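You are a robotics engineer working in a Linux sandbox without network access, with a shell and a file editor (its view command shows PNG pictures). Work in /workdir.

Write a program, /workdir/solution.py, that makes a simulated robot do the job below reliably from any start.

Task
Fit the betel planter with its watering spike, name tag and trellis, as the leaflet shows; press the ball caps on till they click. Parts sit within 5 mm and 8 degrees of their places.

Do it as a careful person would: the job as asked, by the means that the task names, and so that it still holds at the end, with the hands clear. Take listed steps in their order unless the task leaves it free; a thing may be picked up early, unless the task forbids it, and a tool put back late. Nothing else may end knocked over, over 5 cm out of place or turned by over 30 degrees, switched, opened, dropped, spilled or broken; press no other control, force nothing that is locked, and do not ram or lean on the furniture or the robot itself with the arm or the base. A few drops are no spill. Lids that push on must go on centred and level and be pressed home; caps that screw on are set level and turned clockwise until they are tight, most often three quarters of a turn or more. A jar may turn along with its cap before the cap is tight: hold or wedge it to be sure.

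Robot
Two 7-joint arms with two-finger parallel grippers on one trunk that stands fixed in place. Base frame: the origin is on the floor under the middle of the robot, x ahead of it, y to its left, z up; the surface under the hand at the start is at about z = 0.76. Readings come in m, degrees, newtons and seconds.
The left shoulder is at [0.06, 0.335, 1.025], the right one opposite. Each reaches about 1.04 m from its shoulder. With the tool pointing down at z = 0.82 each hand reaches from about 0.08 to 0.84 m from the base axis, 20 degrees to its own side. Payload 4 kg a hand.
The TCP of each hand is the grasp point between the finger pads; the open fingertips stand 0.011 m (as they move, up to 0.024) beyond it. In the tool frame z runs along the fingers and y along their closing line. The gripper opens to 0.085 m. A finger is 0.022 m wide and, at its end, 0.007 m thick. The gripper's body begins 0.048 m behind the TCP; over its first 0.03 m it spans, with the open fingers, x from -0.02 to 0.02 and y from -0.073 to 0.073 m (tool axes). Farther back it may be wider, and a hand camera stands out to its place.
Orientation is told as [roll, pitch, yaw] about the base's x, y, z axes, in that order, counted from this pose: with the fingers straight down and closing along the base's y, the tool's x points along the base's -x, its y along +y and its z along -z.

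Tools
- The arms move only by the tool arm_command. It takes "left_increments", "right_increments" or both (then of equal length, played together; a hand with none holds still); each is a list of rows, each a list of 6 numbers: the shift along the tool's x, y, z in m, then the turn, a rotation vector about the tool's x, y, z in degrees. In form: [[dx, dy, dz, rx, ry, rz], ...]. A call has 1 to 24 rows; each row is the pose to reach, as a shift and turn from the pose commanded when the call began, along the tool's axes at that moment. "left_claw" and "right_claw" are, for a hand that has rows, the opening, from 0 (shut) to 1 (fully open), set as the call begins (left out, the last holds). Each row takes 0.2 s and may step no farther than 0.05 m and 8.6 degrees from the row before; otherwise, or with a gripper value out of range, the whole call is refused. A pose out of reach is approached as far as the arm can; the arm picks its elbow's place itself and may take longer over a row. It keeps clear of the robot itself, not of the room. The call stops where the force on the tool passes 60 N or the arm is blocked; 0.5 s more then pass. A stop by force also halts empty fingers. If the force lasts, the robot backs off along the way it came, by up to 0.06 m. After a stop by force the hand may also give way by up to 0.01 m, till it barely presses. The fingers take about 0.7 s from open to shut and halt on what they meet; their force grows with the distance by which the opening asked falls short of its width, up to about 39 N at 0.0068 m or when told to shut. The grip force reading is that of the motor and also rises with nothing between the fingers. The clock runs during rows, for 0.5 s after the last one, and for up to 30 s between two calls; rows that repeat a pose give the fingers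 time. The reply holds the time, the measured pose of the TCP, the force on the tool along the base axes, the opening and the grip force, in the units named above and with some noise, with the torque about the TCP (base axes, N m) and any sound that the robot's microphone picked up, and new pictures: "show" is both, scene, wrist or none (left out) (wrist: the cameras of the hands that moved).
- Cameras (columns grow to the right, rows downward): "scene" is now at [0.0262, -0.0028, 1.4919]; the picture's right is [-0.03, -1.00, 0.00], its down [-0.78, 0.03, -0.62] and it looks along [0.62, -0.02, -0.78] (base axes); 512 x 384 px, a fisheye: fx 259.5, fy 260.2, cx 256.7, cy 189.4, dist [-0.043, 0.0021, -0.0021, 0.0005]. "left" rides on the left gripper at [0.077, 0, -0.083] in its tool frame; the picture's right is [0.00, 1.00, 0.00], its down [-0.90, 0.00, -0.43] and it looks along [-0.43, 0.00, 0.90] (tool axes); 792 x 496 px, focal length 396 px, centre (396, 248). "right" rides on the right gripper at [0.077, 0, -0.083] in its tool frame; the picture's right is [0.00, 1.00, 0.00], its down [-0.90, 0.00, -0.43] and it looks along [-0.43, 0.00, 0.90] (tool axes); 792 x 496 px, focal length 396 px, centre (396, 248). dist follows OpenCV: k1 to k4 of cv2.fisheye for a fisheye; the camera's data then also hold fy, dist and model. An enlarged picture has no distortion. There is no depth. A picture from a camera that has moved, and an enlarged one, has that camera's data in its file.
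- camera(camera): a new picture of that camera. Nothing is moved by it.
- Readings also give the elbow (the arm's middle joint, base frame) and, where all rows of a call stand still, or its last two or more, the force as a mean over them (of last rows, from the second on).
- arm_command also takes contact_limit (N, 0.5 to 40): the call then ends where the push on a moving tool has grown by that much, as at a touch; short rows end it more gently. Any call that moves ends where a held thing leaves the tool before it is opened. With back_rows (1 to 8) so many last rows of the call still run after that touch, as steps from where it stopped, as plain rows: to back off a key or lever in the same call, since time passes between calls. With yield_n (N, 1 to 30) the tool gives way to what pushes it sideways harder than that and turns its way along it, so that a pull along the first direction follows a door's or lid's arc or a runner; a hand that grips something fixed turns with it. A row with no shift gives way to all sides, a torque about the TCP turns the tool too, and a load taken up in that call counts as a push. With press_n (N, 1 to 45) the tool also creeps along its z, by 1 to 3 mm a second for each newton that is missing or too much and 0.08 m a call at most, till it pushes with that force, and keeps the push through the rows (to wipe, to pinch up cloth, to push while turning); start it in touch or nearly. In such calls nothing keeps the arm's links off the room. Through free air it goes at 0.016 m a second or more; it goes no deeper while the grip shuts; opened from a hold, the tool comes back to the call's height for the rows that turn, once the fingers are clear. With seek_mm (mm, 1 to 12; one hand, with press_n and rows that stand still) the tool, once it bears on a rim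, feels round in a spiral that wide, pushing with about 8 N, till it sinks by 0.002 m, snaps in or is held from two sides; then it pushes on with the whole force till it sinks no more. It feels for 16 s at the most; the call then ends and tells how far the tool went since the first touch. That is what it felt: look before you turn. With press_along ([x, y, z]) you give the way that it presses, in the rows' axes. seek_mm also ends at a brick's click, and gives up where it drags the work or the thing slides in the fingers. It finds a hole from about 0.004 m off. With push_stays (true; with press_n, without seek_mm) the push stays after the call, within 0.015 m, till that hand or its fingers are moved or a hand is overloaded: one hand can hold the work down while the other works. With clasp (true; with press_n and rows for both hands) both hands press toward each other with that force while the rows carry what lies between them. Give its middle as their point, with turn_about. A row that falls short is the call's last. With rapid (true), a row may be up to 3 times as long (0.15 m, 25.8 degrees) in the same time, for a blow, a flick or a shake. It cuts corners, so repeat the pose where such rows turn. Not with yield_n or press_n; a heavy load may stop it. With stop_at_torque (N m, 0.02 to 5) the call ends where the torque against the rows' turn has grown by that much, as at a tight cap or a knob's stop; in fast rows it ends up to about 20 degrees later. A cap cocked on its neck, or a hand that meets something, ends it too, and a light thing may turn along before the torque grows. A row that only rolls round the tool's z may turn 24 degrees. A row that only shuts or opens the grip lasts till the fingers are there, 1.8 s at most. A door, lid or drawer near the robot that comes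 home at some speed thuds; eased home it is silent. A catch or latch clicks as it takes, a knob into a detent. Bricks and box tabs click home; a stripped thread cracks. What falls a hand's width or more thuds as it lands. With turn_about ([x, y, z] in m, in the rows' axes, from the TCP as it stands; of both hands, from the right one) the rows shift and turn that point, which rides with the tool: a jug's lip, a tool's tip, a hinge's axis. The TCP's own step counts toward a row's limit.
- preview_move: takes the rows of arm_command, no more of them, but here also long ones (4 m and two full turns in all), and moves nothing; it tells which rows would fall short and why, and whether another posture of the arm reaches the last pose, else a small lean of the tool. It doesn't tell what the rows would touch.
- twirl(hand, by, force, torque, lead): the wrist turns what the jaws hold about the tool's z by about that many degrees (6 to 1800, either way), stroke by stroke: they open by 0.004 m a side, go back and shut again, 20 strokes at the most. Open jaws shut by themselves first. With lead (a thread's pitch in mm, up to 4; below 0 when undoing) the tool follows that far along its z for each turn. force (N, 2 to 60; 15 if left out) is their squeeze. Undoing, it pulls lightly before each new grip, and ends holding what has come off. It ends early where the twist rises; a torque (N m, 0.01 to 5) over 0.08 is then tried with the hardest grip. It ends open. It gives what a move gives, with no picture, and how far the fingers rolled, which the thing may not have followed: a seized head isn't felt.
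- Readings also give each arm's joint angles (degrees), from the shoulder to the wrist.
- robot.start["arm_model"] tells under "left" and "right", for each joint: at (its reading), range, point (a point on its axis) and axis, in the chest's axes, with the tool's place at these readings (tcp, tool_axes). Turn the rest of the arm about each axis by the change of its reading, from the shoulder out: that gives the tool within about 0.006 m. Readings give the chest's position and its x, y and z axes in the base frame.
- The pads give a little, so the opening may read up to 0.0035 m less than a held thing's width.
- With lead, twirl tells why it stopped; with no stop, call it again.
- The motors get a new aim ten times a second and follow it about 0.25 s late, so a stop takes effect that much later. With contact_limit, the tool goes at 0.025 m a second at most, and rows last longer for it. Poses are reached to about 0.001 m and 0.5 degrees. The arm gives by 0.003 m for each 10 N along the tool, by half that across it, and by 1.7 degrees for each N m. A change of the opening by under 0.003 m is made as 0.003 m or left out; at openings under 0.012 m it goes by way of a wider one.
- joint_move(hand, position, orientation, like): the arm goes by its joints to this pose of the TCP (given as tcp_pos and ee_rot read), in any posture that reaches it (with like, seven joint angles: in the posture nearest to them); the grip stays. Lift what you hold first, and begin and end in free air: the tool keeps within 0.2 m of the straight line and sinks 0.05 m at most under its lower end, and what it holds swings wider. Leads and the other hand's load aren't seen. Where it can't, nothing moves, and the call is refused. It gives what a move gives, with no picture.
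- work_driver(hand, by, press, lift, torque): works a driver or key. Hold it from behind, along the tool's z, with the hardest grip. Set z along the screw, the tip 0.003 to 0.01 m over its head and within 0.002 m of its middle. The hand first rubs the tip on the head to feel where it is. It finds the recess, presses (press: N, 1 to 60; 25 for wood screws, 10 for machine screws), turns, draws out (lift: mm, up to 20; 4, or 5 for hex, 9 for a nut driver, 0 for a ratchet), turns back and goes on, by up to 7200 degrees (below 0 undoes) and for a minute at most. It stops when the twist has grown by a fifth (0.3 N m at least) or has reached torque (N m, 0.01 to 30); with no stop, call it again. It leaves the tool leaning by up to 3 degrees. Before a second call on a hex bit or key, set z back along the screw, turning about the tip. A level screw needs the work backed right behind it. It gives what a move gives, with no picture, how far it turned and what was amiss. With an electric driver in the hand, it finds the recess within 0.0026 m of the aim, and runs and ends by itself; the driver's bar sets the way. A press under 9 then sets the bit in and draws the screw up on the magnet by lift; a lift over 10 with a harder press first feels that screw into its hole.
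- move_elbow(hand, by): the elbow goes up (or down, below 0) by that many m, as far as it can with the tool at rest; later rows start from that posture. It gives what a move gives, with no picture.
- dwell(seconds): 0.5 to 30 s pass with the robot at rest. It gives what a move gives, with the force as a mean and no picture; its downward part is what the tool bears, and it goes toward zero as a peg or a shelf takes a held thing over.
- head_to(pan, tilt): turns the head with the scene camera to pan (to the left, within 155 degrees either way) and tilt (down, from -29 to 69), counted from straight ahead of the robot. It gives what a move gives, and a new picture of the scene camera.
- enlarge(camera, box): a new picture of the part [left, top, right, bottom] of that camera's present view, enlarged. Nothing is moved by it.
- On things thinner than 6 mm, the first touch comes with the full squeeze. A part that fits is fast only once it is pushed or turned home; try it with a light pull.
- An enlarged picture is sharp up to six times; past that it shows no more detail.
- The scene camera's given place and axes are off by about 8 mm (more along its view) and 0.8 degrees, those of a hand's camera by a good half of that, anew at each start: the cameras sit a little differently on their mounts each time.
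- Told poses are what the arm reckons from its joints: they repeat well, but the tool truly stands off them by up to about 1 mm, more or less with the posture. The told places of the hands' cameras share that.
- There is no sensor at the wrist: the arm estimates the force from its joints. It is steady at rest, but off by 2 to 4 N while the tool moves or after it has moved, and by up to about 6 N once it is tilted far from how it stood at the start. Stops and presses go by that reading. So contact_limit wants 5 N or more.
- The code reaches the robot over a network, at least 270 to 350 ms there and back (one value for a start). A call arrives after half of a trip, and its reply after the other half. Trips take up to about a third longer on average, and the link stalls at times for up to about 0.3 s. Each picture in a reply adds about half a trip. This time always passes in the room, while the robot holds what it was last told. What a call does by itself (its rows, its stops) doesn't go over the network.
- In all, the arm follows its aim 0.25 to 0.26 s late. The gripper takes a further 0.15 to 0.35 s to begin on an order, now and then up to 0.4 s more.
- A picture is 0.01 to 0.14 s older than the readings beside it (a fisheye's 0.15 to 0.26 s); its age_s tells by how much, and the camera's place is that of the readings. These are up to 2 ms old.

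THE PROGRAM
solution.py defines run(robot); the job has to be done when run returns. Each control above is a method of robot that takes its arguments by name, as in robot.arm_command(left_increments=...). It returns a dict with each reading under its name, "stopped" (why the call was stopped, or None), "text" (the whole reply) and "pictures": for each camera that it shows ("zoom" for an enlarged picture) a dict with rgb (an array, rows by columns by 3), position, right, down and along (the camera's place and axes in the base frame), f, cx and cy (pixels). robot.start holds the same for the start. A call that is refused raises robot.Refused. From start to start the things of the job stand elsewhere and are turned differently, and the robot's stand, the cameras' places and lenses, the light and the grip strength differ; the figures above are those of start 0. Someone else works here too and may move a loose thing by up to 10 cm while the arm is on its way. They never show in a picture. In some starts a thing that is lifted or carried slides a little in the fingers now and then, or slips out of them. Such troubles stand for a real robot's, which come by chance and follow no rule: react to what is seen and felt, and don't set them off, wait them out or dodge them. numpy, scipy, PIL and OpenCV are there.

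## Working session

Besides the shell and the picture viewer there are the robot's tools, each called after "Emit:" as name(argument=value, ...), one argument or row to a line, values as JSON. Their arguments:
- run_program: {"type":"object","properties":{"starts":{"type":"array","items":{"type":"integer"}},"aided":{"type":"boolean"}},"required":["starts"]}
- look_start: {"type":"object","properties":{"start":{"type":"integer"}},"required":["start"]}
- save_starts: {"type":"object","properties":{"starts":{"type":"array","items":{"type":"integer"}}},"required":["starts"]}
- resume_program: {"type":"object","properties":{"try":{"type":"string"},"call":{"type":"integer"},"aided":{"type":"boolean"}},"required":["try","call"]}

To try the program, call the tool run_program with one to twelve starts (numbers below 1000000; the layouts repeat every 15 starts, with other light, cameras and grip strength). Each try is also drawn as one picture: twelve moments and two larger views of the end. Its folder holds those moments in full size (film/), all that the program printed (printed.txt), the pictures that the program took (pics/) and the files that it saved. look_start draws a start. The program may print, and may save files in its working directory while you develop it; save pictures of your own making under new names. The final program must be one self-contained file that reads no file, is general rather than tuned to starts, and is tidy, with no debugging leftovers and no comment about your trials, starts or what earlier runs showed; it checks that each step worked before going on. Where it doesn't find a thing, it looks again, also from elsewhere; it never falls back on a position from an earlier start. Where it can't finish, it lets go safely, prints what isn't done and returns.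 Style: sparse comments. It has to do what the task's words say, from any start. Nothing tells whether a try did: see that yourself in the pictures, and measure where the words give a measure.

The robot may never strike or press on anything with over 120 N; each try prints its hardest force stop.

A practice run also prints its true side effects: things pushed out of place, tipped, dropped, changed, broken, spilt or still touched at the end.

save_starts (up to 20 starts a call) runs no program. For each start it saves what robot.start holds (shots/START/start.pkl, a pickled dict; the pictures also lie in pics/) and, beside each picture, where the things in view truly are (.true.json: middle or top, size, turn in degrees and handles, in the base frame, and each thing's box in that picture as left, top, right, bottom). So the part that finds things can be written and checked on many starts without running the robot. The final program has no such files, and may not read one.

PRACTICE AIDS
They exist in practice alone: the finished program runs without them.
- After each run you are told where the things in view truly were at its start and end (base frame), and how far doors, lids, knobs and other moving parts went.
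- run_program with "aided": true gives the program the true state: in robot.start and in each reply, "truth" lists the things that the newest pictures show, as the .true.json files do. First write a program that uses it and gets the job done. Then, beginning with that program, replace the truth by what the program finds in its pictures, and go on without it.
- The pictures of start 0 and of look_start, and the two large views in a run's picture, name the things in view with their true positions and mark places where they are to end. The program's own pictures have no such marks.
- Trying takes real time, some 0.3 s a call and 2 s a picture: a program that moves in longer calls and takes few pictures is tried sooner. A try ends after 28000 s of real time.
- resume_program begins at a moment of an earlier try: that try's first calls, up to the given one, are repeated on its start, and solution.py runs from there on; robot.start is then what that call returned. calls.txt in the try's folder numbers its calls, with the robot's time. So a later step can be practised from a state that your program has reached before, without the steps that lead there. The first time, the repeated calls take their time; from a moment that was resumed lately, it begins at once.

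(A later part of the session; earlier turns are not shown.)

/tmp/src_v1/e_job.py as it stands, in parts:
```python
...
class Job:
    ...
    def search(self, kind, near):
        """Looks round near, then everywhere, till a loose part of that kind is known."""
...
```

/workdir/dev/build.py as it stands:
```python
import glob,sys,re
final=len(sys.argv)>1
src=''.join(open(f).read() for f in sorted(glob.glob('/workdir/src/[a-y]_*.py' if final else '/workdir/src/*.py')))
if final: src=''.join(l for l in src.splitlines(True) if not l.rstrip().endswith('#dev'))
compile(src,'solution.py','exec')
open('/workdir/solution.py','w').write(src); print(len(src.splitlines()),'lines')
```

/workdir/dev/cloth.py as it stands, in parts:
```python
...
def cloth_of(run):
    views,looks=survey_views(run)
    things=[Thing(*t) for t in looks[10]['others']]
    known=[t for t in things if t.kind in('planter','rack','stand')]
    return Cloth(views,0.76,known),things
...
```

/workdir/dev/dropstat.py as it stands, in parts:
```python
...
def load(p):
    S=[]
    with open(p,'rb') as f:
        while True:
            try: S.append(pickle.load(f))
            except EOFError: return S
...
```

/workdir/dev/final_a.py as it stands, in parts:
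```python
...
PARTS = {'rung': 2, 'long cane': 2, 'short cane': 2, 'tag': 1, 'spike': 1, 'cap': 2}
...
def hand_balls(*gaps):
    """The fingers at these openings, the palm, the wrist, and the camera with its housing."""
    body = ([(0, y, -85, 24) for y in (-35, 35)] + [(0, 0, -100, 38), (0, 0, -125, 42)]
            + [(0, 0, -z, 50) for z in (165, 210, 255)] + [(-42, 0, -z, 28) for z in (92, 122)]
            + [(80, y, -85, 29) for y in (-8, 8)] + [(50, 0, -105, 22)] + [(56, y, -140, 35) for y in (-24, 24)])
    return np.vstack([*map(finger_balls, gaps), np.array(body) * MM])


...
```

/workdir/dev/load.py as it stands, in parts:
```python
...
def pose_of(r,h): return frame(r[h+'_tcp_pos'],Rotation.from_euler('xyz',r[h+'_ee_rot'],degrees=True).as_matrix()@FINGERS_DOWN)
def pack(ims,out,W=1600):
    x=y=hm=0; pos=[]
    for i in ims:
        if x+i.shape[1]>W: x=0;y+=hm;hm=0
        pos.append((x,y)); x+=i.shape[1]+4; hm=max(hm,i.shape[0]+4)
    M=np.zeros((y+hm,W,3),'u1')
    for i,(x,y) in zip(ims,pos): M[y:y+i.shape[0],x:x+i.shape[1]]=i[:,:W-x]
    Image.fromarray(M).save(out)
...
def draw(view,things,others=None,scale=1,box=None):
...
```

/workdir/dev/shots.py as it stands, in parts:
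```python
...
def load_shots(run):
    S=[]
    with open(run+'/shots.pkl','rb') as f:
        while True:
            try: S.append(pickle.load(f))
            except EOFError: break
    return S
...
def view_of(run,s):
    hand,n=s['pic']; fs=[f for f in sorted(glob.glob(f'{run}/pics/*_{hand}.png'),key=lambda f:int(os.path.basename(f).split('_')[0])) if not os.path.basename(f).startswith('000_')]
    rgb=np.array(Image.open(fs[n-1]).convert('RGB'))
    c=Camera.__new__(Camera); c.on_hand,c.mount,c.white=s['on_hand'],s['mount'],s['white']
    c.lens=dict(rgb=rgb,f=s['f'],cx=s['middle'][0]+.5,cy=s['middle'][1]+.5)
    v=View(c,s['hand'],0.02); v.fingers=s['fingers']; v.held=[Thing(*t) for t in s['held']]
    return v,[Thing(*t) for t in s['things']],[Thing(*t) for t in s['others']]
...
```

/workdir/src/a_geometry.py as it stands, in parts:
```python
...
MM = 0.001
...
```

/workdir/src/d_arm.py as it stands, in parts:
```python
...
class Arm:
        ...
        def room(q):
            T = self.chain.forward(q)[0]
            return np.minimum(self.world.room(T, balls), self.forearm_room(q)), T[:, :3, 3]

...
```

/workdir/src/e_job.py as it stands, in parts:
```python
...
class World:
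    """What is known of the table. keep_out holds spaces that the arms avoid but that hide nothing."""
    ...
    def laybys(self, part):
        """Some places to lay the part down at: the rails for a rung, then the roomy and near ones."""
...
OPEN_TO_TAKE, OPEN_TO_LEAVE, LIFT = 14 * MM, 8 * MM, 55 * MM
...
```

```bash
cd /workdir && grep -n "find\|PLAN\|FAILED\|SECURE\|DROPPED\|gone\|LAY\|heard\|SEATED\|\] gap\|stopped" runs/036_start1004/log.txt | cut -c1-170 | head -44; cat runs/036_start1004/printed.txt
```

```text
14:[ 34   403s] find planter 0.53 [655.8 153.5 818. ] t0
15:[ 34   403s] find rack 0.71 [ 645.  -165.4  782.5] t0
16:[ 34   403s] find rung 0.87 [ 635.1 -164.1  781.9] t0 0.86 [ 575.5 -156.7  782.1] t0
17:[ 34   403s] find long cane 0.86 [808.7 437.  769. ] t90 0.89 [659.8 228.4 921.5] t0
18:[ 34   403s] find short cane 0.88 [591.2 488.5 812.6] t0 0.87 [602.2 572.7 813.3] t0
19:[ 34   403s] find tag 0.78 [619.4 121.2 840.1] t0
20:[ 34   403s] find spike
21:[ 34   403s] find cap 0.83 [599.6 407.6 780.2] t96 0.78 [733.1 319.1 771.7] t96
23:[ 34   403s] PLAN long cane 18.71 left tilt 90.0 at [-19.   0.  60.] tool [ 0.25  0.08 -0.97]
29:[ 47   458s] gap 31.0 17.0
30:[ 49   461s] FAILED the long cane was not caught
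34:[ 57   475s] find long cane 0.85 [809.1 436.8 768.7] t90
35:[ 57   475s] PLAN long cane 21.34 left tilt -90.0 at [19. -0. 60.] tool [ 0.25  0.08 -0.97]
40:[ 66   521s] gap 16.9 17.0
50:[ 83   553s] SEATED long cane 0.64 7.1 0.68
51:[ 83   553s] FAILED the long cane does not sit in its place
55:[ 96   582s] SEATED long cane 0.82 -0.56 0.58
56:[ 96   582s] PLAN rung 2.9 right tilt 40.0 at [-8.  0. 21.] tool [ 0.08  0.64 -0.77]
62:[110   614s] gap 22.0 22.0
73:[128   644s] SEATED rung 0.89 0.5 0.85
74:[128   644s] PLAN short cane 0.65 left tilt 10.0 at [-2.  0. 72.] tool [ 0.12  0.12 -0.98]
80:[142   670s] gap 16.9 17.0
90:[155   690s] SEATED short cane 0.77 -0.34 0.38
91:[155   690s] PLAN short cane 0.86 left tilt 10.0 at [-2.  0. 72.] tool [ 0.09  0.15 -0.98]
96:[166   709s] gap 16.9 17.0
106:[180   732s] SEATED short cane 0.8 0.65 1.05
107:[180   732s] PLAN rung 2.96 right tilt 50.0 at [-11.   0.  20.] tool [ 0.09  0.76 -0.64]
113:[195   763s] gap 22.0 22.0
124:[210   789s] stopped stopped in row 8 (right hand): the force on the tool changed [0.85 0.68 8.47] [-2.3, 0.2, 1.1]
126:[213   792s] SEATED rung 0.9 0.81 1.19
127:[213   792s] PLAN cap 6.2 left tilt 80.0 at [-19.   0.  19.] tool [ 0.06 -0.28 -0.96]
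133:[228   824s] gap 22.7 22.6
140:[243   849s] SEATED cap 0.77 2.38 0.63
146:[254   871s]    heard: snap
148:[256   874s] PLAN cap 16.41 left tilt -90.0 at [19. -0. 21.] tool [ 0.04  0.14 -0.99]
153:[267   924s] gap 0.0 22.6
154:[269   927s] FAILED the cap was not caught
158:[279   948s] find cap 0.84 [691.1 436.8 780. ] t80
159:[279   948s] PLAN cap 13.85 left tilt 40.0 at [-16.   0.  31.] tool [ 0.63 -0.11 -0.76]
163:[286   990s] FAILED the cap lies otherwise than was thought
164:[286   990s] PLAN cap 15.37 left tilt 60.0 at [-18.   0.  25.] tool [ 0.58 -0.12 -0.81]
169:[295  1034s] gap 22.7 22.6
176:[310  1058s] SEATED cap 0.87 1.82 0.32
182:[320  1078s]    heard: snap
DONE 1112.6
```

```bash
cd /workdir && sed -n '148,166p' runs/036_start1004/log.txt | cut -c1-190; python dev/shots.py runs/036_start1004 258 268 take 0.06; python - <<'EOF'
import pickle
with open('/workdir/runs/036_start1004/calls.pkl','rb') as f:
    while True:
        try: n,name,kw,r=pickle.load(f)
        except EOFError: break
        if 265<=n<=269: print(n,name,kw,r.get('left_tcp_pos'),r.get('left_force'),r.get('left_finger_gap'),r.get('stopped'))
EOF
echo; for f in runs/02[3-9]*/log.txt runs/03*/log.txt; do grep -m1 "find long cane" $f | grep -o " t0" | wc -l;  grep -m1 "find short cane" $f | grep -o " t0" | wc -l; done | sort | uniq -c
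```

```text
[256   874s] PLAN cap 16.41 left tilt -90.0 at [19. -0. 21.] tool [ 0.04  0.14 -0.99]
[257   906s] sights [-20.  29.   3.] [ 20. -29.  -3.]
[257   906s] travel left 25 2 3 [-22.  -1.  -2.  44.   3. -33.  -6.] [-13.  35. -13.  88.  19.  57. -42.]
[263   916s] before taking 0.78 [0.28 0.27 0.64] 96.0
[265   918s] before taking 0.79 [0.35 0.25 0.3 ] 96.0
[267   924s] gap 0.0 22.6
[269   927s] FAILED the cap was not caught
[270   928s] travel left 25 1 2 [-86.   0. -82.  27.  10. -20.  62.] [-95.  39. -94. 111.  28.  37.  19.]
[273   934s] travel left 25 1 2 [ 75.  -9.  72. -45. -15.  37. -27.] [-20.  30. -21.  67.  12.  73.  -7.]
[276   941s] travel left 25 1 2 [ 16. -22.  -5.  47.  41. -25. -84.] [ -3.   8. -25. 113.  52.  49. -90.]
[279   948s] find cap 0.84 [691.1 436.8 780. ] t80
[279   948s] PLAN cap 13.85 left tilt 40.0 at [-16.   0.  31.] tool [ 0.63 -0.11 -0.76]
[280   980s] sights [ -7. -34.  -0.] [ 7. 34.  0.]
[280   980s] travel left 25 1 3 [-47.  31. -19.   5. -83. -55. -25.] [ -47.   38.  -40.  118.  -31.   -7. -115.]
[286   990s] before taking 0.85 [ 0.3  -0.47  0.  ] 96.0
[286   990s] FAILED the cap lies otherwise than was thought
[286   990s] PLAN cap 15.37 left tilt 60.0 at [-18.   0.  25.] tool [ 0.58 -0.12 -0.81]
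[287  1021s] sights [ -8. -34.  -1.] [ 8. 34.  1.]
[287  1021s] travel left 25 1 1 [15. -6.  9.  3. -7.  1. -2.] [ -38.   34.  -28.  113.  -32.    4. -117.]
265 camera {'camera': 'left'} None None None None
266 arm_command {'contact_limit': 8} [0.5947, 0.4023, 0.7987] [0.7, -1.7, -1.7] 0.0367 None
267 arm_command {'left_claw': 0.0} [0.5948, 0.4021, 0.7987] [0.7, -1.7, -1.6] 0.0 None
268 arm_command {'left_claw': 0.4305882352941176} [0.5948, 0.4021, 0.7987] [0.5, -1.7, -1.6] 0.0367 None
269 arm_command {} [0.592, 0.3918, 0.8781] [1.9, -1.1, -0.8] 0.0367 None

      1 1
    151 2
```

View /tmp/s.png

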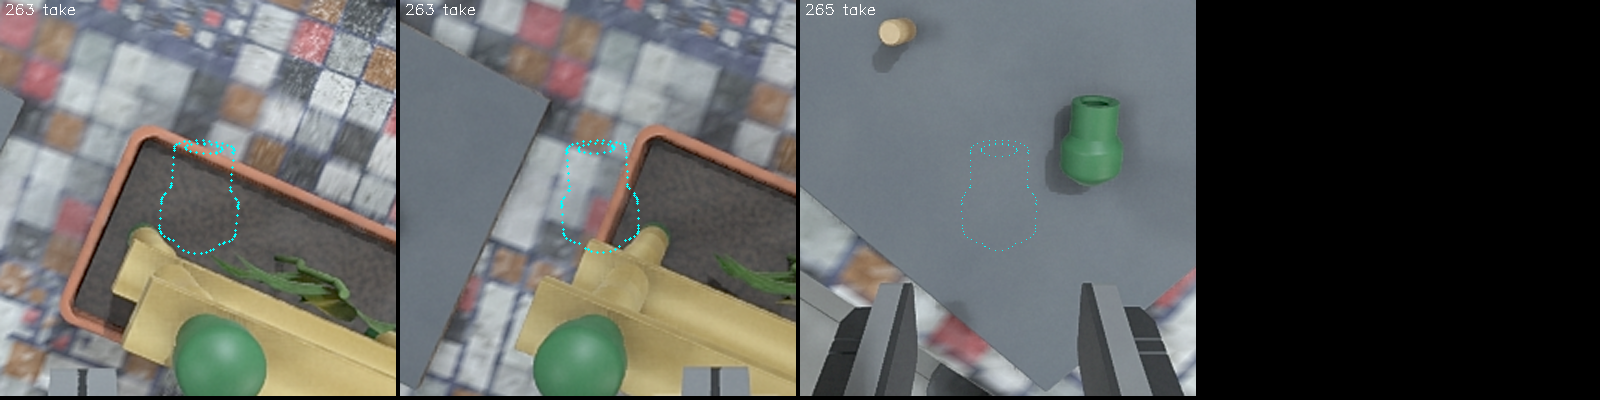

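```bash
cd /workdir && python - <<'EOF'
exec(open('/workdir/dev/shots.py').read().split("if __name__")[0])
run='runs/036_start1004'; ims=[]
for s in load_shots(run):
    if s['name']=='take' and 258<=s['call']<=268:
        s['pic']=(s['pic'][0],s['pic'][1]+1); v,t,o=view_of(run,s)
        ims.append(draw(v,t,o,box=(t[0].centre,.06,300)))
pack(ims,'/tmp/s.png',1000)
EOF
cat runs/02[3-9]*/log.txt runs/03*/log.txt | awk '/PLAN cap/{p=$0} /\] gap/{ if(p!=""){print p " ## " $(NF-1)}; p=""} /PLAN [^c]/{p=""}' | python -c "
import sys,re,collections,numpy as np
c=collections.Counter()
for l in sys.stdin:
    m=re.search(r'tilt (\S+) at \[(.*?)\] tool.*## (\S+)',l)
    if not m: continue
    t=np.radians(float(m[1])); x,y,z=map(float,m[2].split()); g=float(m[3])
    past=24.2-np.hypot(x,z-20.5)
    c[(round(past/2)*2, 'ok' if abs(g-22.6)<1 else g)]+=1
print(sorted(c.items(),key=str))"
```

```text
[((-8, 15.7), 1), ((12, 'ok'), 1), ((4, 'ok'), 6), ((6, 'ok'), 104), ((6, 0.0), 1), ((6, 30.8), 1), ((6, 36.7), 8), ((6, 37.2), 4), ((8, 'ok'), 1)]
```

View /tmp/s.png

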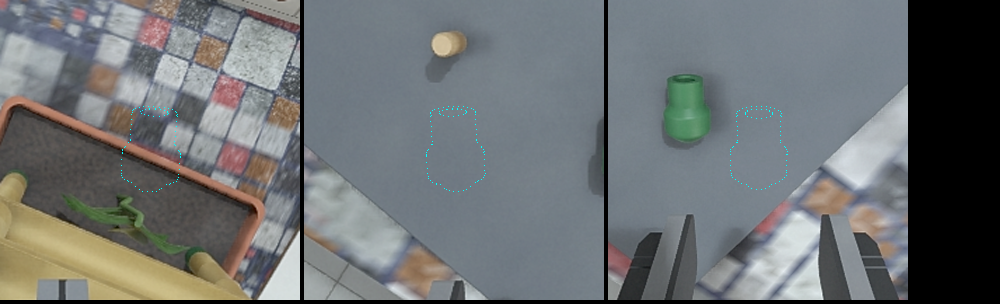

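```bash
cd /workdir && python - <<'EOF'
exec(open('/workdir/dev/shots.py').read().split("if __name__")[0])
run='runs/036_start1004'; ims=[]
for s in load_shots(run):
    if s['name']=='take' and 258<=s['call']<=268:
        s['pic']=(s['pic'][0],s['pic'][1]+2); v,t,o=view_of(run,s)
        ims.append(draw(v,t,o,box=(t[0].centre,.06,300)))
pack(ims,'/tmp/s.png',1000)
EOF
```

```text
(no output)
```

View /tmp/s.png

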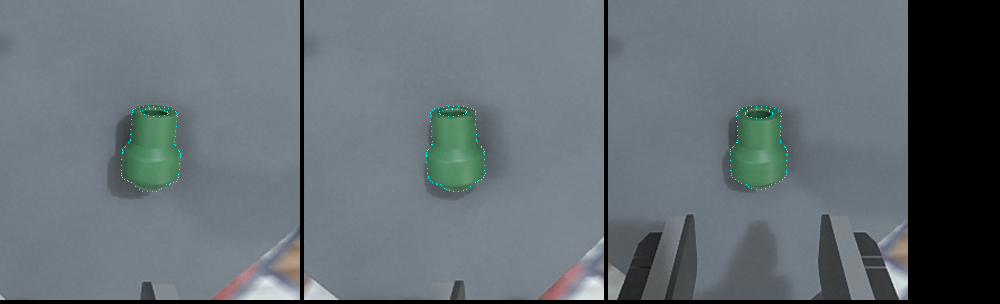

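```bash
cd /workdir && cat > dev/clothcost.py <<'EOF'
exec(open('/workdir/dev/cloth.py').read().split("\nif __name__")[0])
for run in sys.argv[1:]:
    c,things=cloth_of(run); out=[]
    with open(run+'/calls.pkl','rb') as f:
        while True:
            try: n,name,kw,r=pickle.load(f)
            except EOFError: break
            for h in('left','right'):
                if kw.get(h+'_claw')==0 and r[h+'_finger_gap']>.002:
                    T=pose_of(r,h); room=c.room(T[None],hand_balls(r[h+'_finger_gap']+OPEN_TO_TAKE))[0]
                    if room<.004: out.append(f"{room/MM:.0f}@{T[:2,3].round(2)}")
    w=World(); w.cloth=c; w.fixed={t.kind:t for t in things if t.kind not in PARTS}; w.loose=[t for t in things if t.kind in PARTS]; w.keep_out={}
    t0=time.time(); L=list(w.laybys(next(p for p in w.loose if p.kind=='long cane')))
    print(run[-8:],'bare m2 %.2f'%((c.bare>0).sum()*4e-6),'laybys',len(L),'%.0fs'%(time.time()-t0),*out,flush=True)
EOF
(timeout 550 python dev/clothcost.py runs/028_* > /tmp/a.txt 2>&1 & timeout 550 python dev/clothcost.py runs/024_* runs/033_* > /tmp/b.txt 2>&1; wait); cat /tmp/a.txt /tmp/b.txt
```

```text
start100 bare m2 0.56 laybys 7 5s
start101 bare m2 0.47 laybys 7 4s
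start102 bare m2 0.56 laybys 7 6s
start103 bare m2 0.51 laybys 7 5s
start104 bare m2 0.53 laybys 7 6s
start105 bare m2 0.53 laybys 7 4s
start106 bare m2 0.58 laybys 8 6s
start107 bare m2 0.50 laybys 8 5s
start108 bare m2 0.52 laybys 7 5s
start109 bare m2 0.55 laybys 7 6s
start110 bare m2 0.55 laybys 8 5s
start111 bare m2 0.53 laybys 8 6s
_start22 bare m2 0.57 laybys 9 5s
_start27 bare m2 0.54 laybys 7 6s
_start30 bare m2 0.53 laybys 7 6s
_start31 bare m2 0.56 laybys 8 5s
_start32 bare m2 0.50 laybys 7 5s
_start33 bare m2 0.51 laybys 5 5s
_start35 bare m2 0.56 laybys 8 5s
_start37 bare m2 0.57 laybys 9 5s
_start39 bare m2 0.53 laybys 8 5s
_start40 bare m2 0.56 laybys 7 5s
_start41 bare m2 0.53 laybys 8 5s
_start43 bare m2 0.53 laybys 7 5s
tart1004 bare m2 0.53 laybys 7 6s
```

```bash
cd /workdir && python dev/build.py && cp -r src src_ctx8a
```

```text
1754 lines
```

Emit:
run_program(
  starts=[1012,1013,1014,1015,1016,1017,1018,1019,1020,1021,1022,1023],
  aided=false,
)

```text
start 1012: the program ran to its end; ended at 888 s after 450 calls; force stops 0; side effects: none; picture: runs/037_start1012/film.png
truly, at the start (base frame, m): betel planter middle [0.6, 0.056, 0.854], turned -139.0 degrees; long cane middle [0.662, 0.479, 0.839], turned -96.0 degrees; rung middle [0.486, -0.249, 0.782], turned -93.0 degrees; short cane middle [0.573, 0.489, 0.812], turned -96.0 degrees; long cane middle [0.653, 0.395, 0.839], turned -96.0 degrees; rung middle [0.546, -0.252, 0.782], turned -93.0 degrees; short cane middle [0.563, 0.405, 0.812], turned -96.0 degrees; watering spike middle [0.661, -0.208, 0.802], turned -112.0 degrees; name tag middle [0.618, -0.316, 0.807], turned -93.0 degrees; ball cap middle [0.552, 0.359, 0.78], turned 39.0 degrees;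 ball cap middle [0.439, 0.441, 0.771], turned 66.0 degrees; rung board middle [0.556, -0.252, 0.782], turned -93.0 degrees; cane board middle [0.593, 0.402, 0.775], turned -96.0 degrees
truly, at the end (base frame, m): betel planter middle [0.6, 0.056, 0.854], turned -139.0 degrees; long cane middle [0.544, 0.007, 0.921], turned -138.0 degrees; rung middle [0.601, 0.056, 1.042], turned -139.0 degrees; short cane middle [0.545, 0.006, 1.012], turned -176.0 degrees; long cane middle [0.657, 0.106, 0.921], turned -150.0 degrees; rung middle [0.601, 0.055, 0.964], turned -139.0 degrees; short cane middle [0.658, 0.105, 1.012], turned -85.0 degrees; watering spike middle [0.607, 0.102, 0.839], turned -61.0 degrees; name tag middle [0.552, 0.06, 0.839], turned -139.0 degrees; ball cap middle [0.658, 0.105, 1.062], turned 126.0 degrees; ball cap middle [0.545, 0.006, 1.062], turned -54.0 degrees
DONE 877.7

start 1013: the program ran to its end; ended at 652 s after 346 calls; force stops 0; side effects: none; picture: runs/037_start1013/film.png
truly, at the start (base frame, m): betel planter middle [0.594, 0.001, 0.854], turned -35.0 degrees; long cane middle [0.628, 0.426, 0.839], turned -94.0 degrees; rung middle [0.488, -0.349, 0.782], turned -89.0 degrees; short cane middle [0.538, 0.432, 0.812], turned -94.0 degrees; long cane middle [0.623, 0.341, 0.839], turned -94.0 degrees; rung middle [0.548, -0.348, 0.782], turned -89.0 degrees; short cane middle [0.533, 0.347, 0.812], turned -94.0 degrees; watering spike middle [0.639, -0.236, 0.802], turned -152.0 degrees; name tag middle [0.624, -0.407, 0.807], turned -89.0 degrees; ball cap middle [0.637, 0.23, 0.78], turned 106.0 degrees; ball cap middle [0.494, 0.406, 0.78], turned -34.0 degrees; rung board middle [0.558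, -0.348, 0.782], turned -89.0 degrees; cane board middle [0.563, 0.345, 0.775], turned -94.0 degrees
truly, at the end (base frame, m): betel planter middle [0.594, 0.001, 0.854], turned -35.0 degrees; long cane middle [0.532, 0.044, 0.922], turned -172.0 degrees; rung middle [0.595, 0.001, 1.042], turned -35.0 degrees; short cane middle [0.533, 0.044, 1.013], turned -113.0 degrees; long cane middle [0.656, -0.041, 0.922], turned -143.0 degrees; rung middle [0.594, 0.001, 0.964], turned -34.0 degrees; short cane middle [0.656, -0.041, 1.013], turned -82.0 degrees; watering spike middle [0.547, -0.003, 0.839], turned -127.0 degrees; name tag middle [0.602, -0.045, 0.839], turned -35.0 degrees; ball cap middle [0.656, -0.041, 1.062], turned -178.0 degrees; ball cap middle [0.533, 0.044, 1.062], turned 65.0 degrees
DONE 641.9

start 1014: the program ran to its end; ended at 757 s after 381 calls; force stops 0; side effects: none; picture: runs/037_start1014/film.png
truly, at the start (base frame, m): betel planter middle [0.706, 0.054, 0.854], turned 0.0 degrees; long cane middle [0.676, 0.382, 0.839], turned -89.0 degrees; rung middle [0.56, -0.26, 0.782], turned -78.0 degrees; short cane middle [0.586, 0.381, 0.812], turned -89.0 degrees; long cane middle [0.677, 0.297, 0.839], turned -89.0 degrees; rung middle [0.618, -0.247, 0.782], turned -78.0 degrees; short cane middle [0.587, 0.296, 0.812], turned -89.0 degrees; watering spike middle [0.689, -0.371, 0.802], turned 7.0 degrees; ball cap middle [0.72, 0.347, 0.78], turned -59.0 degrees; cane board middle [0.617, 0.297, 0.775], turned -89.0 degrees; rung board middle [0.628, -0.245, 0.782], turned -78.0 degrees
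truly, at the end (base frame, m): betel planter middle [0.706, 0.054, 0.854], turned 0.0 degrees; long cane middle [0.631, 0.054, 0.922], turned -150.0 degrees; rung middle [0.706, 0.053, 1.042], turned 0.0 degrees; short cane middle [0.631, 0.054, 1.013], turned -151.0 degrees; long cane middle [0.781, 0.054, 0.921], turned -75.0 degrees; rung middle [0.706, 0.054, 0.964], turned 0.0 degrees; short cane middle [0.781, 0.053, 1.012], turned -60.0 degrees; watering spike middle [0.669, 0.025, 0.839], turned 11.0 degrees; name tag middle [0.739, 0.019, 0.839], turned 1.0 degrees; ball cap middle [0.781, 0.053, 1.062], turned -73.0 degrees; ball cap middle [0.631, 0.054, 1.062], turned 94.0 degrees
DONE 746.9

start 1015: the program ran to its end; ended at 639 s after 349 calls; force stops 0; side effects: none; picture: runs/037_start1015/film.png
truly, at the start (base frame, m): betel planter middle [0.653, 0.004, 0.854], turned 39.0 degrees; long cane middle [0.618, 0.43, 0.839], turned -89.0 degrees; rung middle [0.521, -0.349, 0.782], turned -93.0 degrees; short cane middle [0.528, 0.429, 0.812], turned -89.0 degrees; long cane middle [0.619, 0.345, 0.839], turned -89.0 degrees; rung middle [0.581, -0.351, 0.782], turned -93.0 degrees; short cane middle [0.529, 0.344, 0.812], turned -89.0 degrees; watering spike middle [0.689, -0.415, 0.802], turned -93.0 degrees; name tag middle [0.653, -0.415, 0.807], turned -93.0 degrees; ball cap middle [0.484, 0.446, 0.78], turned -97.0 degrees; ball cap middle [0.567, 0.215, 0.78], turned 108.0 degrees; cane board middle [0.559, 0.344, 0.775], turned -89.0 degrees; rung board middle [0.591, -0.352, 0.782], turned -93.0 degrees
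truly, at the end (base frame, m): betel planter middle [0.653, 0.004, 0.854], turned 39.0 degrees; long cane middle [0.595, -0.044, 0.921], turned -170.0 degrees; rung middle [0.652, 0.003, 1.042], turned -140.0 degrees; short cane middle [0.596, -0.044, 1.012], turned -154.0 degrees; long cane middle [0.711, 0.051, 0.921], turned -110.0 degrees; rung middle [0.653, 0.004, 0.964], turned -141.0 degrees; short cane middle [0.711, 0.051, 1.012], turned -65.0 degrees; watering spike middle [0.644, -0.042, 0.839], turned -113.0 degrees; name tag middle [0.701, -0.001, 0.839], turned -140.0 degrees; ball cap middle [0.596, -0.044, 1.062], turned 83.0 degrees; ball cap middle [0.711, 0.051, 1.062], turned 170.0 degrees
DONE 629.0

start 1016: the program ran to its end; ended at 323 s after 104 calls; force stops 0; side effects: none; picture: runs/037_start1016/film.png
truly, at the start (base frame, m): betel planter middle [0.672, 0.143, 0.854], turned 127.0 degrees; long cane middle [0.631, 0.533, 0.839], turned -90.0 degrees; rung middle [0.516, -0.147, 0.782], turned -89.0 degrees; short cane middle [0.541, 0.532, 0.812], turned -90.0 degrees; long cane middle [0.632, 0.448, 0.839], turned -90.0 degrees; rung middle [0.576, -0.146, 0.782], turned -89.0 degrees; short cane middle [0.542, 0.447, 0.812], turned -90.0 degrees; watering spike middle [0.682, -0.031, 0.802], turned 58.0 degrees; name tag middle [0.652, -0.205, 0.807], turned -89.0 degrees; ball cap middle [0.491, 0.379, 0.78], turned 168.0 degrees; ball cap middle [0.6, 0.392, 0.78], turned -103.0 degrees; cane board middle [0.572, 0.447, 0.775], turned -90.0 degrees; rung board middle [0.586, -0.146, 0.782], turned -89.0 degrees; fresh betel leaf middle [0.821, 0.554, 0.765], its own corners [[0.797, 0.498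, 0.764], [0.855, 0.504, 0.765], [0.825, 0.62, 0.764], [0.821, 0.619, 0.764]], 100% lying open
truly, at the end (base frame, m): betel planter middle [0.672, 0.143, 0.854], turned 127.0 degrees; long cane middle [0.631, 0.533, 0.839], turned -90.0 degrees; rung middle [0.516, -0.147, 0.782], turned -89.0 degrees; short cane middle [0.541, 0.532, 0.812], turned -90.0 degrees; long cane middle [0.632, 0.448, 0.839], turned -90.0 degrees; rung middle [0.576, -0.146, 0.782], turned -89.0 degrees; short cane middle [0.542, 0.447, 0.812], turned -90.0 degrees; watering spike middle [0.653, 0.044, 0.774], turned 35.0 degrees; name tag middle [0.652, -0.205, 0.807], turned -89.0 degrees; ball cap middle [0.491, 0.379, 0.78], turned 168.0 degrees; ball cap middle [0.6, 0.392, 0.78], turned -103.0 degrees
Not finished: the spike cannot be reached. Not fitted: spike, tag, long cane, long cane, rung, short cane, short cane, rung, cap, cap.

start 1017: the program ran to its end; ended at 855 s after 468 calls; force stops 0; side effects: none; picture: runs/037_start1017/film.png
truly, at the start (base frame, m): betel planter middle [0.659, 0.08, 0.854], turned 18.0 degrees; long cane middle [0.628, 0.455, 0.839], turned -94.0 degrees; rung middle [0.485, -0.215, 0.782], turned -91.0 degrees; short cane middle [0.538, 0.461, 0.812], turned -94.0 degrees; long cane middle [0.622, 0.37, 0.839], turned -94.0 degrees; rung middle [0.545, -0.216, 0.782], turned -91.0 degrees; short cane middle [0.532, 0.376, 0.812], turned -94.0 degrees; watering spike middle [0.697, -0.295, 0.774], turned -69.0 degrees; name tag middle [0.619, -0.277, 0.807], turned -91.0 degrees; ball cap middle [0.577, 0.35, 0.78], turned -13.0 degrees; ball cap middle [0.658, 0.301, 0.78], turned -9.0 degrees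; cane board middle [0.562, 0.374, 0.775], turned -94.0 degrees; rung board middle [0.555, -0.216, 0.782], turned -91.0 degrees
truly, at the end (base frame, m): betel planter middle [0.659, 0.08, 0.854], turned 18.0 degrees; long cane middle [0.587, 0.057, 0.921], turned -158.0 degrees; rung middle [0.659, 0.08, 1.042], turned -161.0 degrees; short cane middle [0.588, 0.057, 1.012], turned -166.0 degrees; long cane middle [0.73, 0.103, 0.921], turned -105.0 degrees; rung middle [0.659, 0.08, 0.964], turned 18.0 degrees; short cane middle [0.73, 0.103, 1.012], turned -77.0 degrees; watering spike middle [0.634, 0.041, 0.839], turned 17.0 degrees; name tag middle [0.702, 0.058, 0.839], turned -162.0 degrees; ball cap middle [0.588, 0.057, 1.062], turned 104.0 degrees; ball cap middle [0.73, 0.103, 1.062], turned 66.0 degrees
DONE 845.4

start 1018: the program ran to its end; ended at 723 s after 374 calls; force stops 0; side effects: none; picture: runs/037_start1018/film.png
truly, at the start (base frame, m): betel planter middle [0.654, 0.158, 0.854], turned -20.0 degrees; long cane middle [0.69, 0.55, 0.839], turned -83.0 degrees; rung middle [0.536, -0.174, 0.782], turned -88.0 degrees; short cane middle [0.6, 0.54, 0.812], turned -83.0 degrees; long cane middle [0.7, 0.466, 0.839], turned -83.0 degrees; rung middle [0.596, -0.171, 0.782], turned -88.0 degrees; short cane middle [0.611, 0.455, 0.812], turned -83.0 degrees; watering spike middle [0.707, -0.144, 0.802], turned -22.0 degrees; name tag middle [0.673, -0.228, 0.807], turned -88.0 degrees; ball cap middle [0.492, 0.526, 0.775], turned -176.0 degrees; ball cap middle [0.58, 0.332, 0.78], turned 106.0 degrees; cane board middle [0.64, 0.459, 0.775], turned -83.0 degrees; rung board middle [0.606, -0.171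, 0.782], turned -88.0 degrees
truly, at the end (base frame, m): betel planter middle [0.654, 0.158, 0.854], turned -20.0 degrees; long cane middle [0.583, 0.183, 0.921], turned -147.0 degrees; rung middle [0.653, 0.158, 1.042], turned -20.0 degrees; short cane middle [0.583, 0.183, 1.013], turned -149.0 degrees; long cane middle [0.724, 0.133, 0.921], turned -132.0 degrees; rung middle [0.654, 0.157, 0.964], turned -20.0 degrees; short cane middle [0.724, 0.133, 1.012], turned -88.0 degrees; watering spike middle [0.61, 0.141, 0.839], turned -12.0 degrees; name tag middle [0.674, 0.115, 0.839], turned -20.0 degrees; ball cap middle [0.583, 0.183, 1.062], turned -160.0 degrees; ball cap middle [0.724, 0.133, 1.062], turned 169.0 degrees
DONE 712.6

start 1019: the program ran to its end; ended at 664 s after 359 calls; force stops 0; side effects: none; picture: runs/037_start1019/film.png
truly, at the start (base frame, m): betel planter middle [0.657, 0.154, 0.854], turned -93.0 degrees; long cane middle [0.693, 0.562, 0.839], turned -97.0 degrees; rung middle [0.577, -0.156, 0.782], turned -97.0 degrees; short cane middle [0.603, 0.573, 0.812], turned -97.0 degrees; long cane middle [0.682, 0.477, 0.839], turned -97.0 degrees; rung middle [0.636, -0.164, 0.782], turned -97.0 degrees; short cane middle [0.592, 0.489, 0.812], turned -97.0 degrees; watering spike middle [0.737, -0.265, 0.802], turned 156.0 degrees; name tag middle [0.703, -0.232, 0.807], turned -97.0 degrees; ball cap middle [0.734, 0.319, 0.771], turned 40.0 degrees; ball cap middle [0.602, 0.407, 0.78], turned -147.0 degrees; cane board middle [0.622, 0.485, 0.775], turned -97.0 degrees; rung board middle [0.646, -0.165, 0.782], turned -97.0 degrees
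truly, at the end (base frame, m): betel planter middle [0.657, 0.154, 0.854], turned -93.0 degrees; long cane middle [0.653, 0.079, 0.921], turned -177.0 degrees; rung middle [0.658, 0.153, 1.042], turned -93.0 degrees; short cane middle [0.653, 0.078, 1.012], turned -176.0 degrees; long cane middle [0.661, 0.228, 0.921], turned -138.0 degrees; rung middle [0.658, 0.154, 0.964], turned -93.0 degrees; short cane middle [0.661, 0.228, 1.013], turned -145.0 degrees; watering spike middle [0.629, 0.191, 0.839], turned -162.0 degrees; name tag middle [0.621, 0.122, 0.839], turned -93.0 degrees; ball cap middle [0.661, 0.228, 1.062], turned -156.0 degrees; ball cap middle [0.653, 0.078, 1.062], turned 133.0 degrees
DONE 653.9

start 1020: the program ran to its end; ended at 706 s after 374 calls; force stops 0; side effects: none; picture: runs/037_start1020/film.png
truly, at the start (base frame, m): betel planter middle [0.612, -0.053, 0.854], turned -61.0 degrees; long cane middle [0.615, 0.346, 0.839], turned -91.0 degrees; rung middle [0.525, -0.373, 0.782], turned -86.0 degrees; short cane middle [0.525, 0.348, 0.812], turned -91.0 degrees; long cane middle [0.613, 0.261, 0.839], turned -91.0 degrees; rung middle [0.585, -0.369, 0.782], turned -86.0 degrees; short cane middle [0.523, 0.263, 0.812], turned -91.0 degrees; watering spike middle [0.45, -0.431, 0.794], turned 64.0 degrees; name tag middle [0.664, -0.423, 0.807], turned -86.0 degrees; ball cap middle [0.567, 0.162, 0.78], turned 145.0 degrees; ball cap middle [0.479, 0.41, 0.78], turned -30.0 degrees; cane board middle [0.553, 0.263, 0.775], turned -91.0 degrees; fresh betel leaf middle [0.821, 0.354, 0.765], its own corners [[0.797, 0.298, 0.764], [0.855, 0.304, 0.765], [0.825, 0.42, 0.764], [0.821, 0.419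, 0.764]], 100% lying open
truly, at the end (base frame, m): betel planter middle [0.612, -0.053, 0.854], turned -61.0 degrees; long cane middle [0.576, 0.013, 0.921], turned -152.0 degrees; rung middle [0.612, -0.053, 1.042], turned -61.0 degrees; short cane middle [0.576, 0.013, 1.012], turned -167.0 degrees; long cane middle [0.649, -0.118, 0.922], turned -152.0 degrees; rung middle [0.613, -0.053, 0.964], turned -60.0 degrees; short cane middle [0.65, -0.119, 1.013], turned -77.0 degrees; watering spike middle [0.568, -0.036, 0.839], turned 63.0 degrees; name tag middle [0.599, -0.099, 0.839], turned -61.0 degrees; ball cap middle [0.65, -0.119, 1.062], turned 152.0 degrees; ball cap middle [0.576, 0.013, 1.062], turned 100.0 degrees
DONE 696.4

start 1021: the program ran to its end; ended at 883 s after 451 calls; force stops 0; side effects: none; picture: runs/037_start1021/film.png
truly, at the start (base frame, m): betel planter middle [0.651, 0.049, 0.854], turned 134.0 degrees; long cane middle [0.63, 0.435, 0.839], turned -90.0 degrees; rung middle [0.487, -0.271, 0.782], turned -88.0 degrees; short cane middle [0.54, 0.435, 0.812], turned -90.0 degrees; long cane middle [0.63, 0.35, 0.839], turned -90.0 degrees; rung middle [0.547, -0.268, 0.782], turned -88.0 degrees; short cane middle [0.54, 0.35, 0.812], turned -90.0 degrees; watering spike middle [0.685, -0.31, 0.794], turned 21.0 degrees; name tag middle [0.625, -0.325, 0.807], turned -88.0 degrees; ball cap middle [0.703, 0.298, 0.775], turned -10.0 degrees; ball cap middle [0.633, 0.498, 0.78], turned -157.0 degrees; rung board middle [0.557, -0.268, 0.782], turned -88.0 degrees; cane board middle [0.57, 0.35, 0.775], turned -90.0 degrees
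truly, at the end (base frame, m): betel planter middle [0.651, 0.049, 0.854], turned 134.0 degrees; long cane middle [0.599, 0.103, 0.921], turned -151.0 degrees; rung middle [0.651, 0.049, 1.042], turned -46.0 degrees; short cane middle [0.599, 0.103, 1.012], turned -91.0 degrees; long cane middle [0.703, -0.004, 0.921], turned -151.0 degrees; rung middle [0.65, 0.05, 0.964], turned -46.0 degrees; short cane middle [0.703, -0.004, 1.012], turned 164.0 degrees; watering spike middle [0.698, 0.044, 0.839], turned 26.0 degrees; name tag middle [0.651, 0.098, 0.839], turned -46.0 degrees; ball cap middle [0.599, 0.103, 1.062], turned 146.0 degrees; ball cap middle [0.703, -0.004, 1.062], turned 80.0 degrees
DONE 873.0

start 1022: the program ran to its end; ended at 629 s after 340 calls; force stops 0; side effects: none; picture: runs/037_start1022/film.png
truly, at the start (base frame, m): betel planter middle [0.707, 0.144, 0.854], turned -68.0 degrees; long cane middle [0.735, 0.538, 0.839], turned -91.0 degrees; rung middle [0.611, -0.179, 0.782], turned -85.0 degrees; short cane middle [0.645, 0.54, 0.812], turned -91.0 degrees; long cane middle [0.733, 0.453, 0.839], turned -91.0 degrees; rung middle [0.671, -0.174, 0.782], turned -85.0 degrees; short cane middle [0.643, 0.455, 0.812], turned -91.0 degrees; watering spike middle [0.816, -0.09, 0.774], turned -76.0 degrees; name tag middle [0.751, -0.228, 0.807], turned -85.0 degrees; ball cap middle [0.625, 0.586, 0.78], turned 93.0 degrees; ball cap middle [0.846, 0.31, 0.772], turned -139.0 degrees; cane board middle [0.673, 0.455, 0.775], turned -91.0 degrees
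truly, at the end (base frame, m): betel planter middle [0.707, 0.144, 0.854], turned -68.0 degrees; long cane middle [0.679, 0.214, 0.921], turned -143.0 degrees; rung middle [0.709, 0.144, 1.042], turned -68.0 degrees; short cane middle [0.679, 0.214, 1.012], turned -143.0 degrees; long cane middle [0.736, 0.075, 0.921], turned -144.0 degrees; rung middle [0.708, 0.144, 0.964], turned -68.0 degrees; short cane middle [0.736, 0.075, 1.012], turned -84.0 degrees; watering spike middle [0.666, 0.166, 0.839], turned -55.0 degrees; name tag middle [0.689, 0.1, 0.839], turned -68.0 degrees; ball cap middle [0.679, 0.214, 1.062], turned -119.0 degrees; ball cap middle [0.736, 0.075, 1.062], turned 141.0 degrees
DONE 619.1

start 1023: the program ran to its end; ended at 749 s after 394 calls; force stops 0; side effects: none; picture: runs/037_start1023/film.png
truly, at the start (base frame, m): betel planter middle [0.764, 0.032, 0.854], turned -17.0 degrees; long cane middle [0.721, 0.428, 0.839], turned -82.0 degrees; rung middle [0.62, -0.247, 0.782], turned -90.0 degrees; short cane middle [0.632, 0.416, 0.812], turned -82.0 degrees; long cane middle [0.733, 0.344, 0.839], turned -82.0 degrees; rung middle [0.68, -0.247, 0.782], turned -90.0 degrees; short cane middle [0.644, 0.332, 0.812], turned -82.0 degrees; watering spike middle [0.551, -0.198, 0.794], turned -85.0 degrees; name tag middle [0.755, -0.307, 0.807], turned -90.0 degrees; ball cap middle [0.713, 0.241, 0.78], turned -160.0 degrees; ball cap middle [0.609, 0.251, 0.78], turned -48.0 degrees; cane board middle [0.673, 0.336, 0.775], turned -82.0 degrees; rung board middle [0.69, -0.247, 0.782], turned -90.0 degrees
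truly, at the end (base frame, m): betel planter middle [0.764, 0.032, 0.854], turned -17.0 degrees; long cane middle [0.693, 0.054, 0.921], turned -83.0 degrees; rung middle [0.764, 0.032, 1.042], turned 162.0 degrees; short cane middle [0.693, 0.054, 1.012], turned -150.0 degrees; long cane middle [0.836, 0.01, 0.921], turned -111.0 degrees; rung middle [0.764, 0.031, 0.964], turned 163.0 degrees; short cane middle [0.836, 0.009, 1.013], turned -152.0 degrees; watering spike middle [0.72, 0.014, 0.839], turned -117.0 degrees; name tag middle [0.786, -0.011, 0.839], turned -17.0 degrees; ball cap middle [0.836, 0.01, 1.062], turned 143.0 degrees; ball cap middle [0.693, 0.054, 1.062], turned 82.0 degrees
DONE 738.6
```

```bash
cd /workdir && sed -n '20,200p' runs/037_start1016/log.txt | grep -v travel | cut -c1-170; echo; grep -h "FAILED\|DROPPED\|SECURE" runs/037_start10*/log.txt /dev/null -H | sed 's/runs.037_start//; s/.log.txt//' | cut -c1-120 | grep -v ^1016; python dev/shots.py runs/037_start1016 58 72 look 0.16
```

```text
[ 36    80s] find spike 0.90 [682.1 -31.4 801.7] t0
[ 36    80s] find cap 0.85 [599.8 391.8 779.5] t96 0.82 [490.6 379.3 779.4] t96
[ 36    80s] leaflet [0.85 0.18 0.76] [ 0.87 -0.03 -0.5 ]
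[ 36    80s] PLAN spike 2.15 left tilt 10.0 at [-2.  0. 67.] tool [ 0.17 -0.04 -0.98]
[ 40   115s] sights [ 9. 34. -0.] [ -9. -34.   0.]
[ 47   126s] before taking 0.92 [0.21 0.02 0.52] 0.0
[ 49   129s] before taking 0.93 [0.27 0.11 0.29] 0.0
[ 51   135s] gap 34.8 36.0
[ 52   137s] place [ 0.14  0.11 -0.98] shy 14.0
[ 52   137s] sights [-21.  28.  40.] [-10. -52.  40.]
[ 53   139s]    heard: thud
[ 53   139s] POSTURE OFF [  3.  16.  -2.  -0.   2. -16.  17.] [ 22.  37. -11.  44.  14.  94. -49.]
[ 53   139s] FAILED the left arm was stopped: stopped (left hand): the held thing left the tool; the commanded pose is now the measured one
[ 53   139s] DROPPED 0.0
[ 67   170s] SEATED spike 0.19 5.73 2.5
[ 77   196s] gone? cap 0.43
[ 77   196s] find spike 0.70 [652.8  43.4 774.5] t73
[ 77   196s] find cap 0.47 [594.4 388.  779.7] t80
[ 77   196s] FAILED the spike cannot be reached
[ 84   243s] POSTURE OFF [  0.  -0.  -0.   0. -19.  -0.  19.] [-45.  47. -60. 122.  13.  -0.  36.]
[ 91   259s] SEATED spike 0.16 0.61 1.34
[101   285s] gone? cap 0.31
[101   285s] find cap 0.71 [600.  392.  779.6] t96
[101   285s] FAILED the spike cannot be reached

1012:[131   275s] FAILED the left arm was stopped: stopped (left hand): the held thing left the tool; the commanded pose
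1012:[131   275s] DROPPED 0.0
1012:[151   330s] FAILED the left arm was stopped: stopped in row 5 (left hand): the held thing left the tool; the comma
1012:[151   330s] DROPPED 0.0
1012:[170   379s] FAILED the left arm was stopped: stopped in row 5 (left hand): the held thing left the tool; the comma
1012:[170   379s] DROPPED 0.0
1014:[ 92   215s] SECURE [0.72 0.35 0.78]
1017:[349   628s] FAILED the cap does not go in
1018:[ 64   167s] FAILED the tag lies otherwise than was thought
1018:[ 70   192s] FAILED the tag lies otherwise than was thought
1020:[ 89   202s] SECURE [0.48 0.41 0.78]
1021:[ 45   126s] FAILED the spike is not where it was
1021:[141   343s] SECURE [0.63 0.5  0.78]
1021:[148   360s] SECURE [0.63 0.5  0.78]
```

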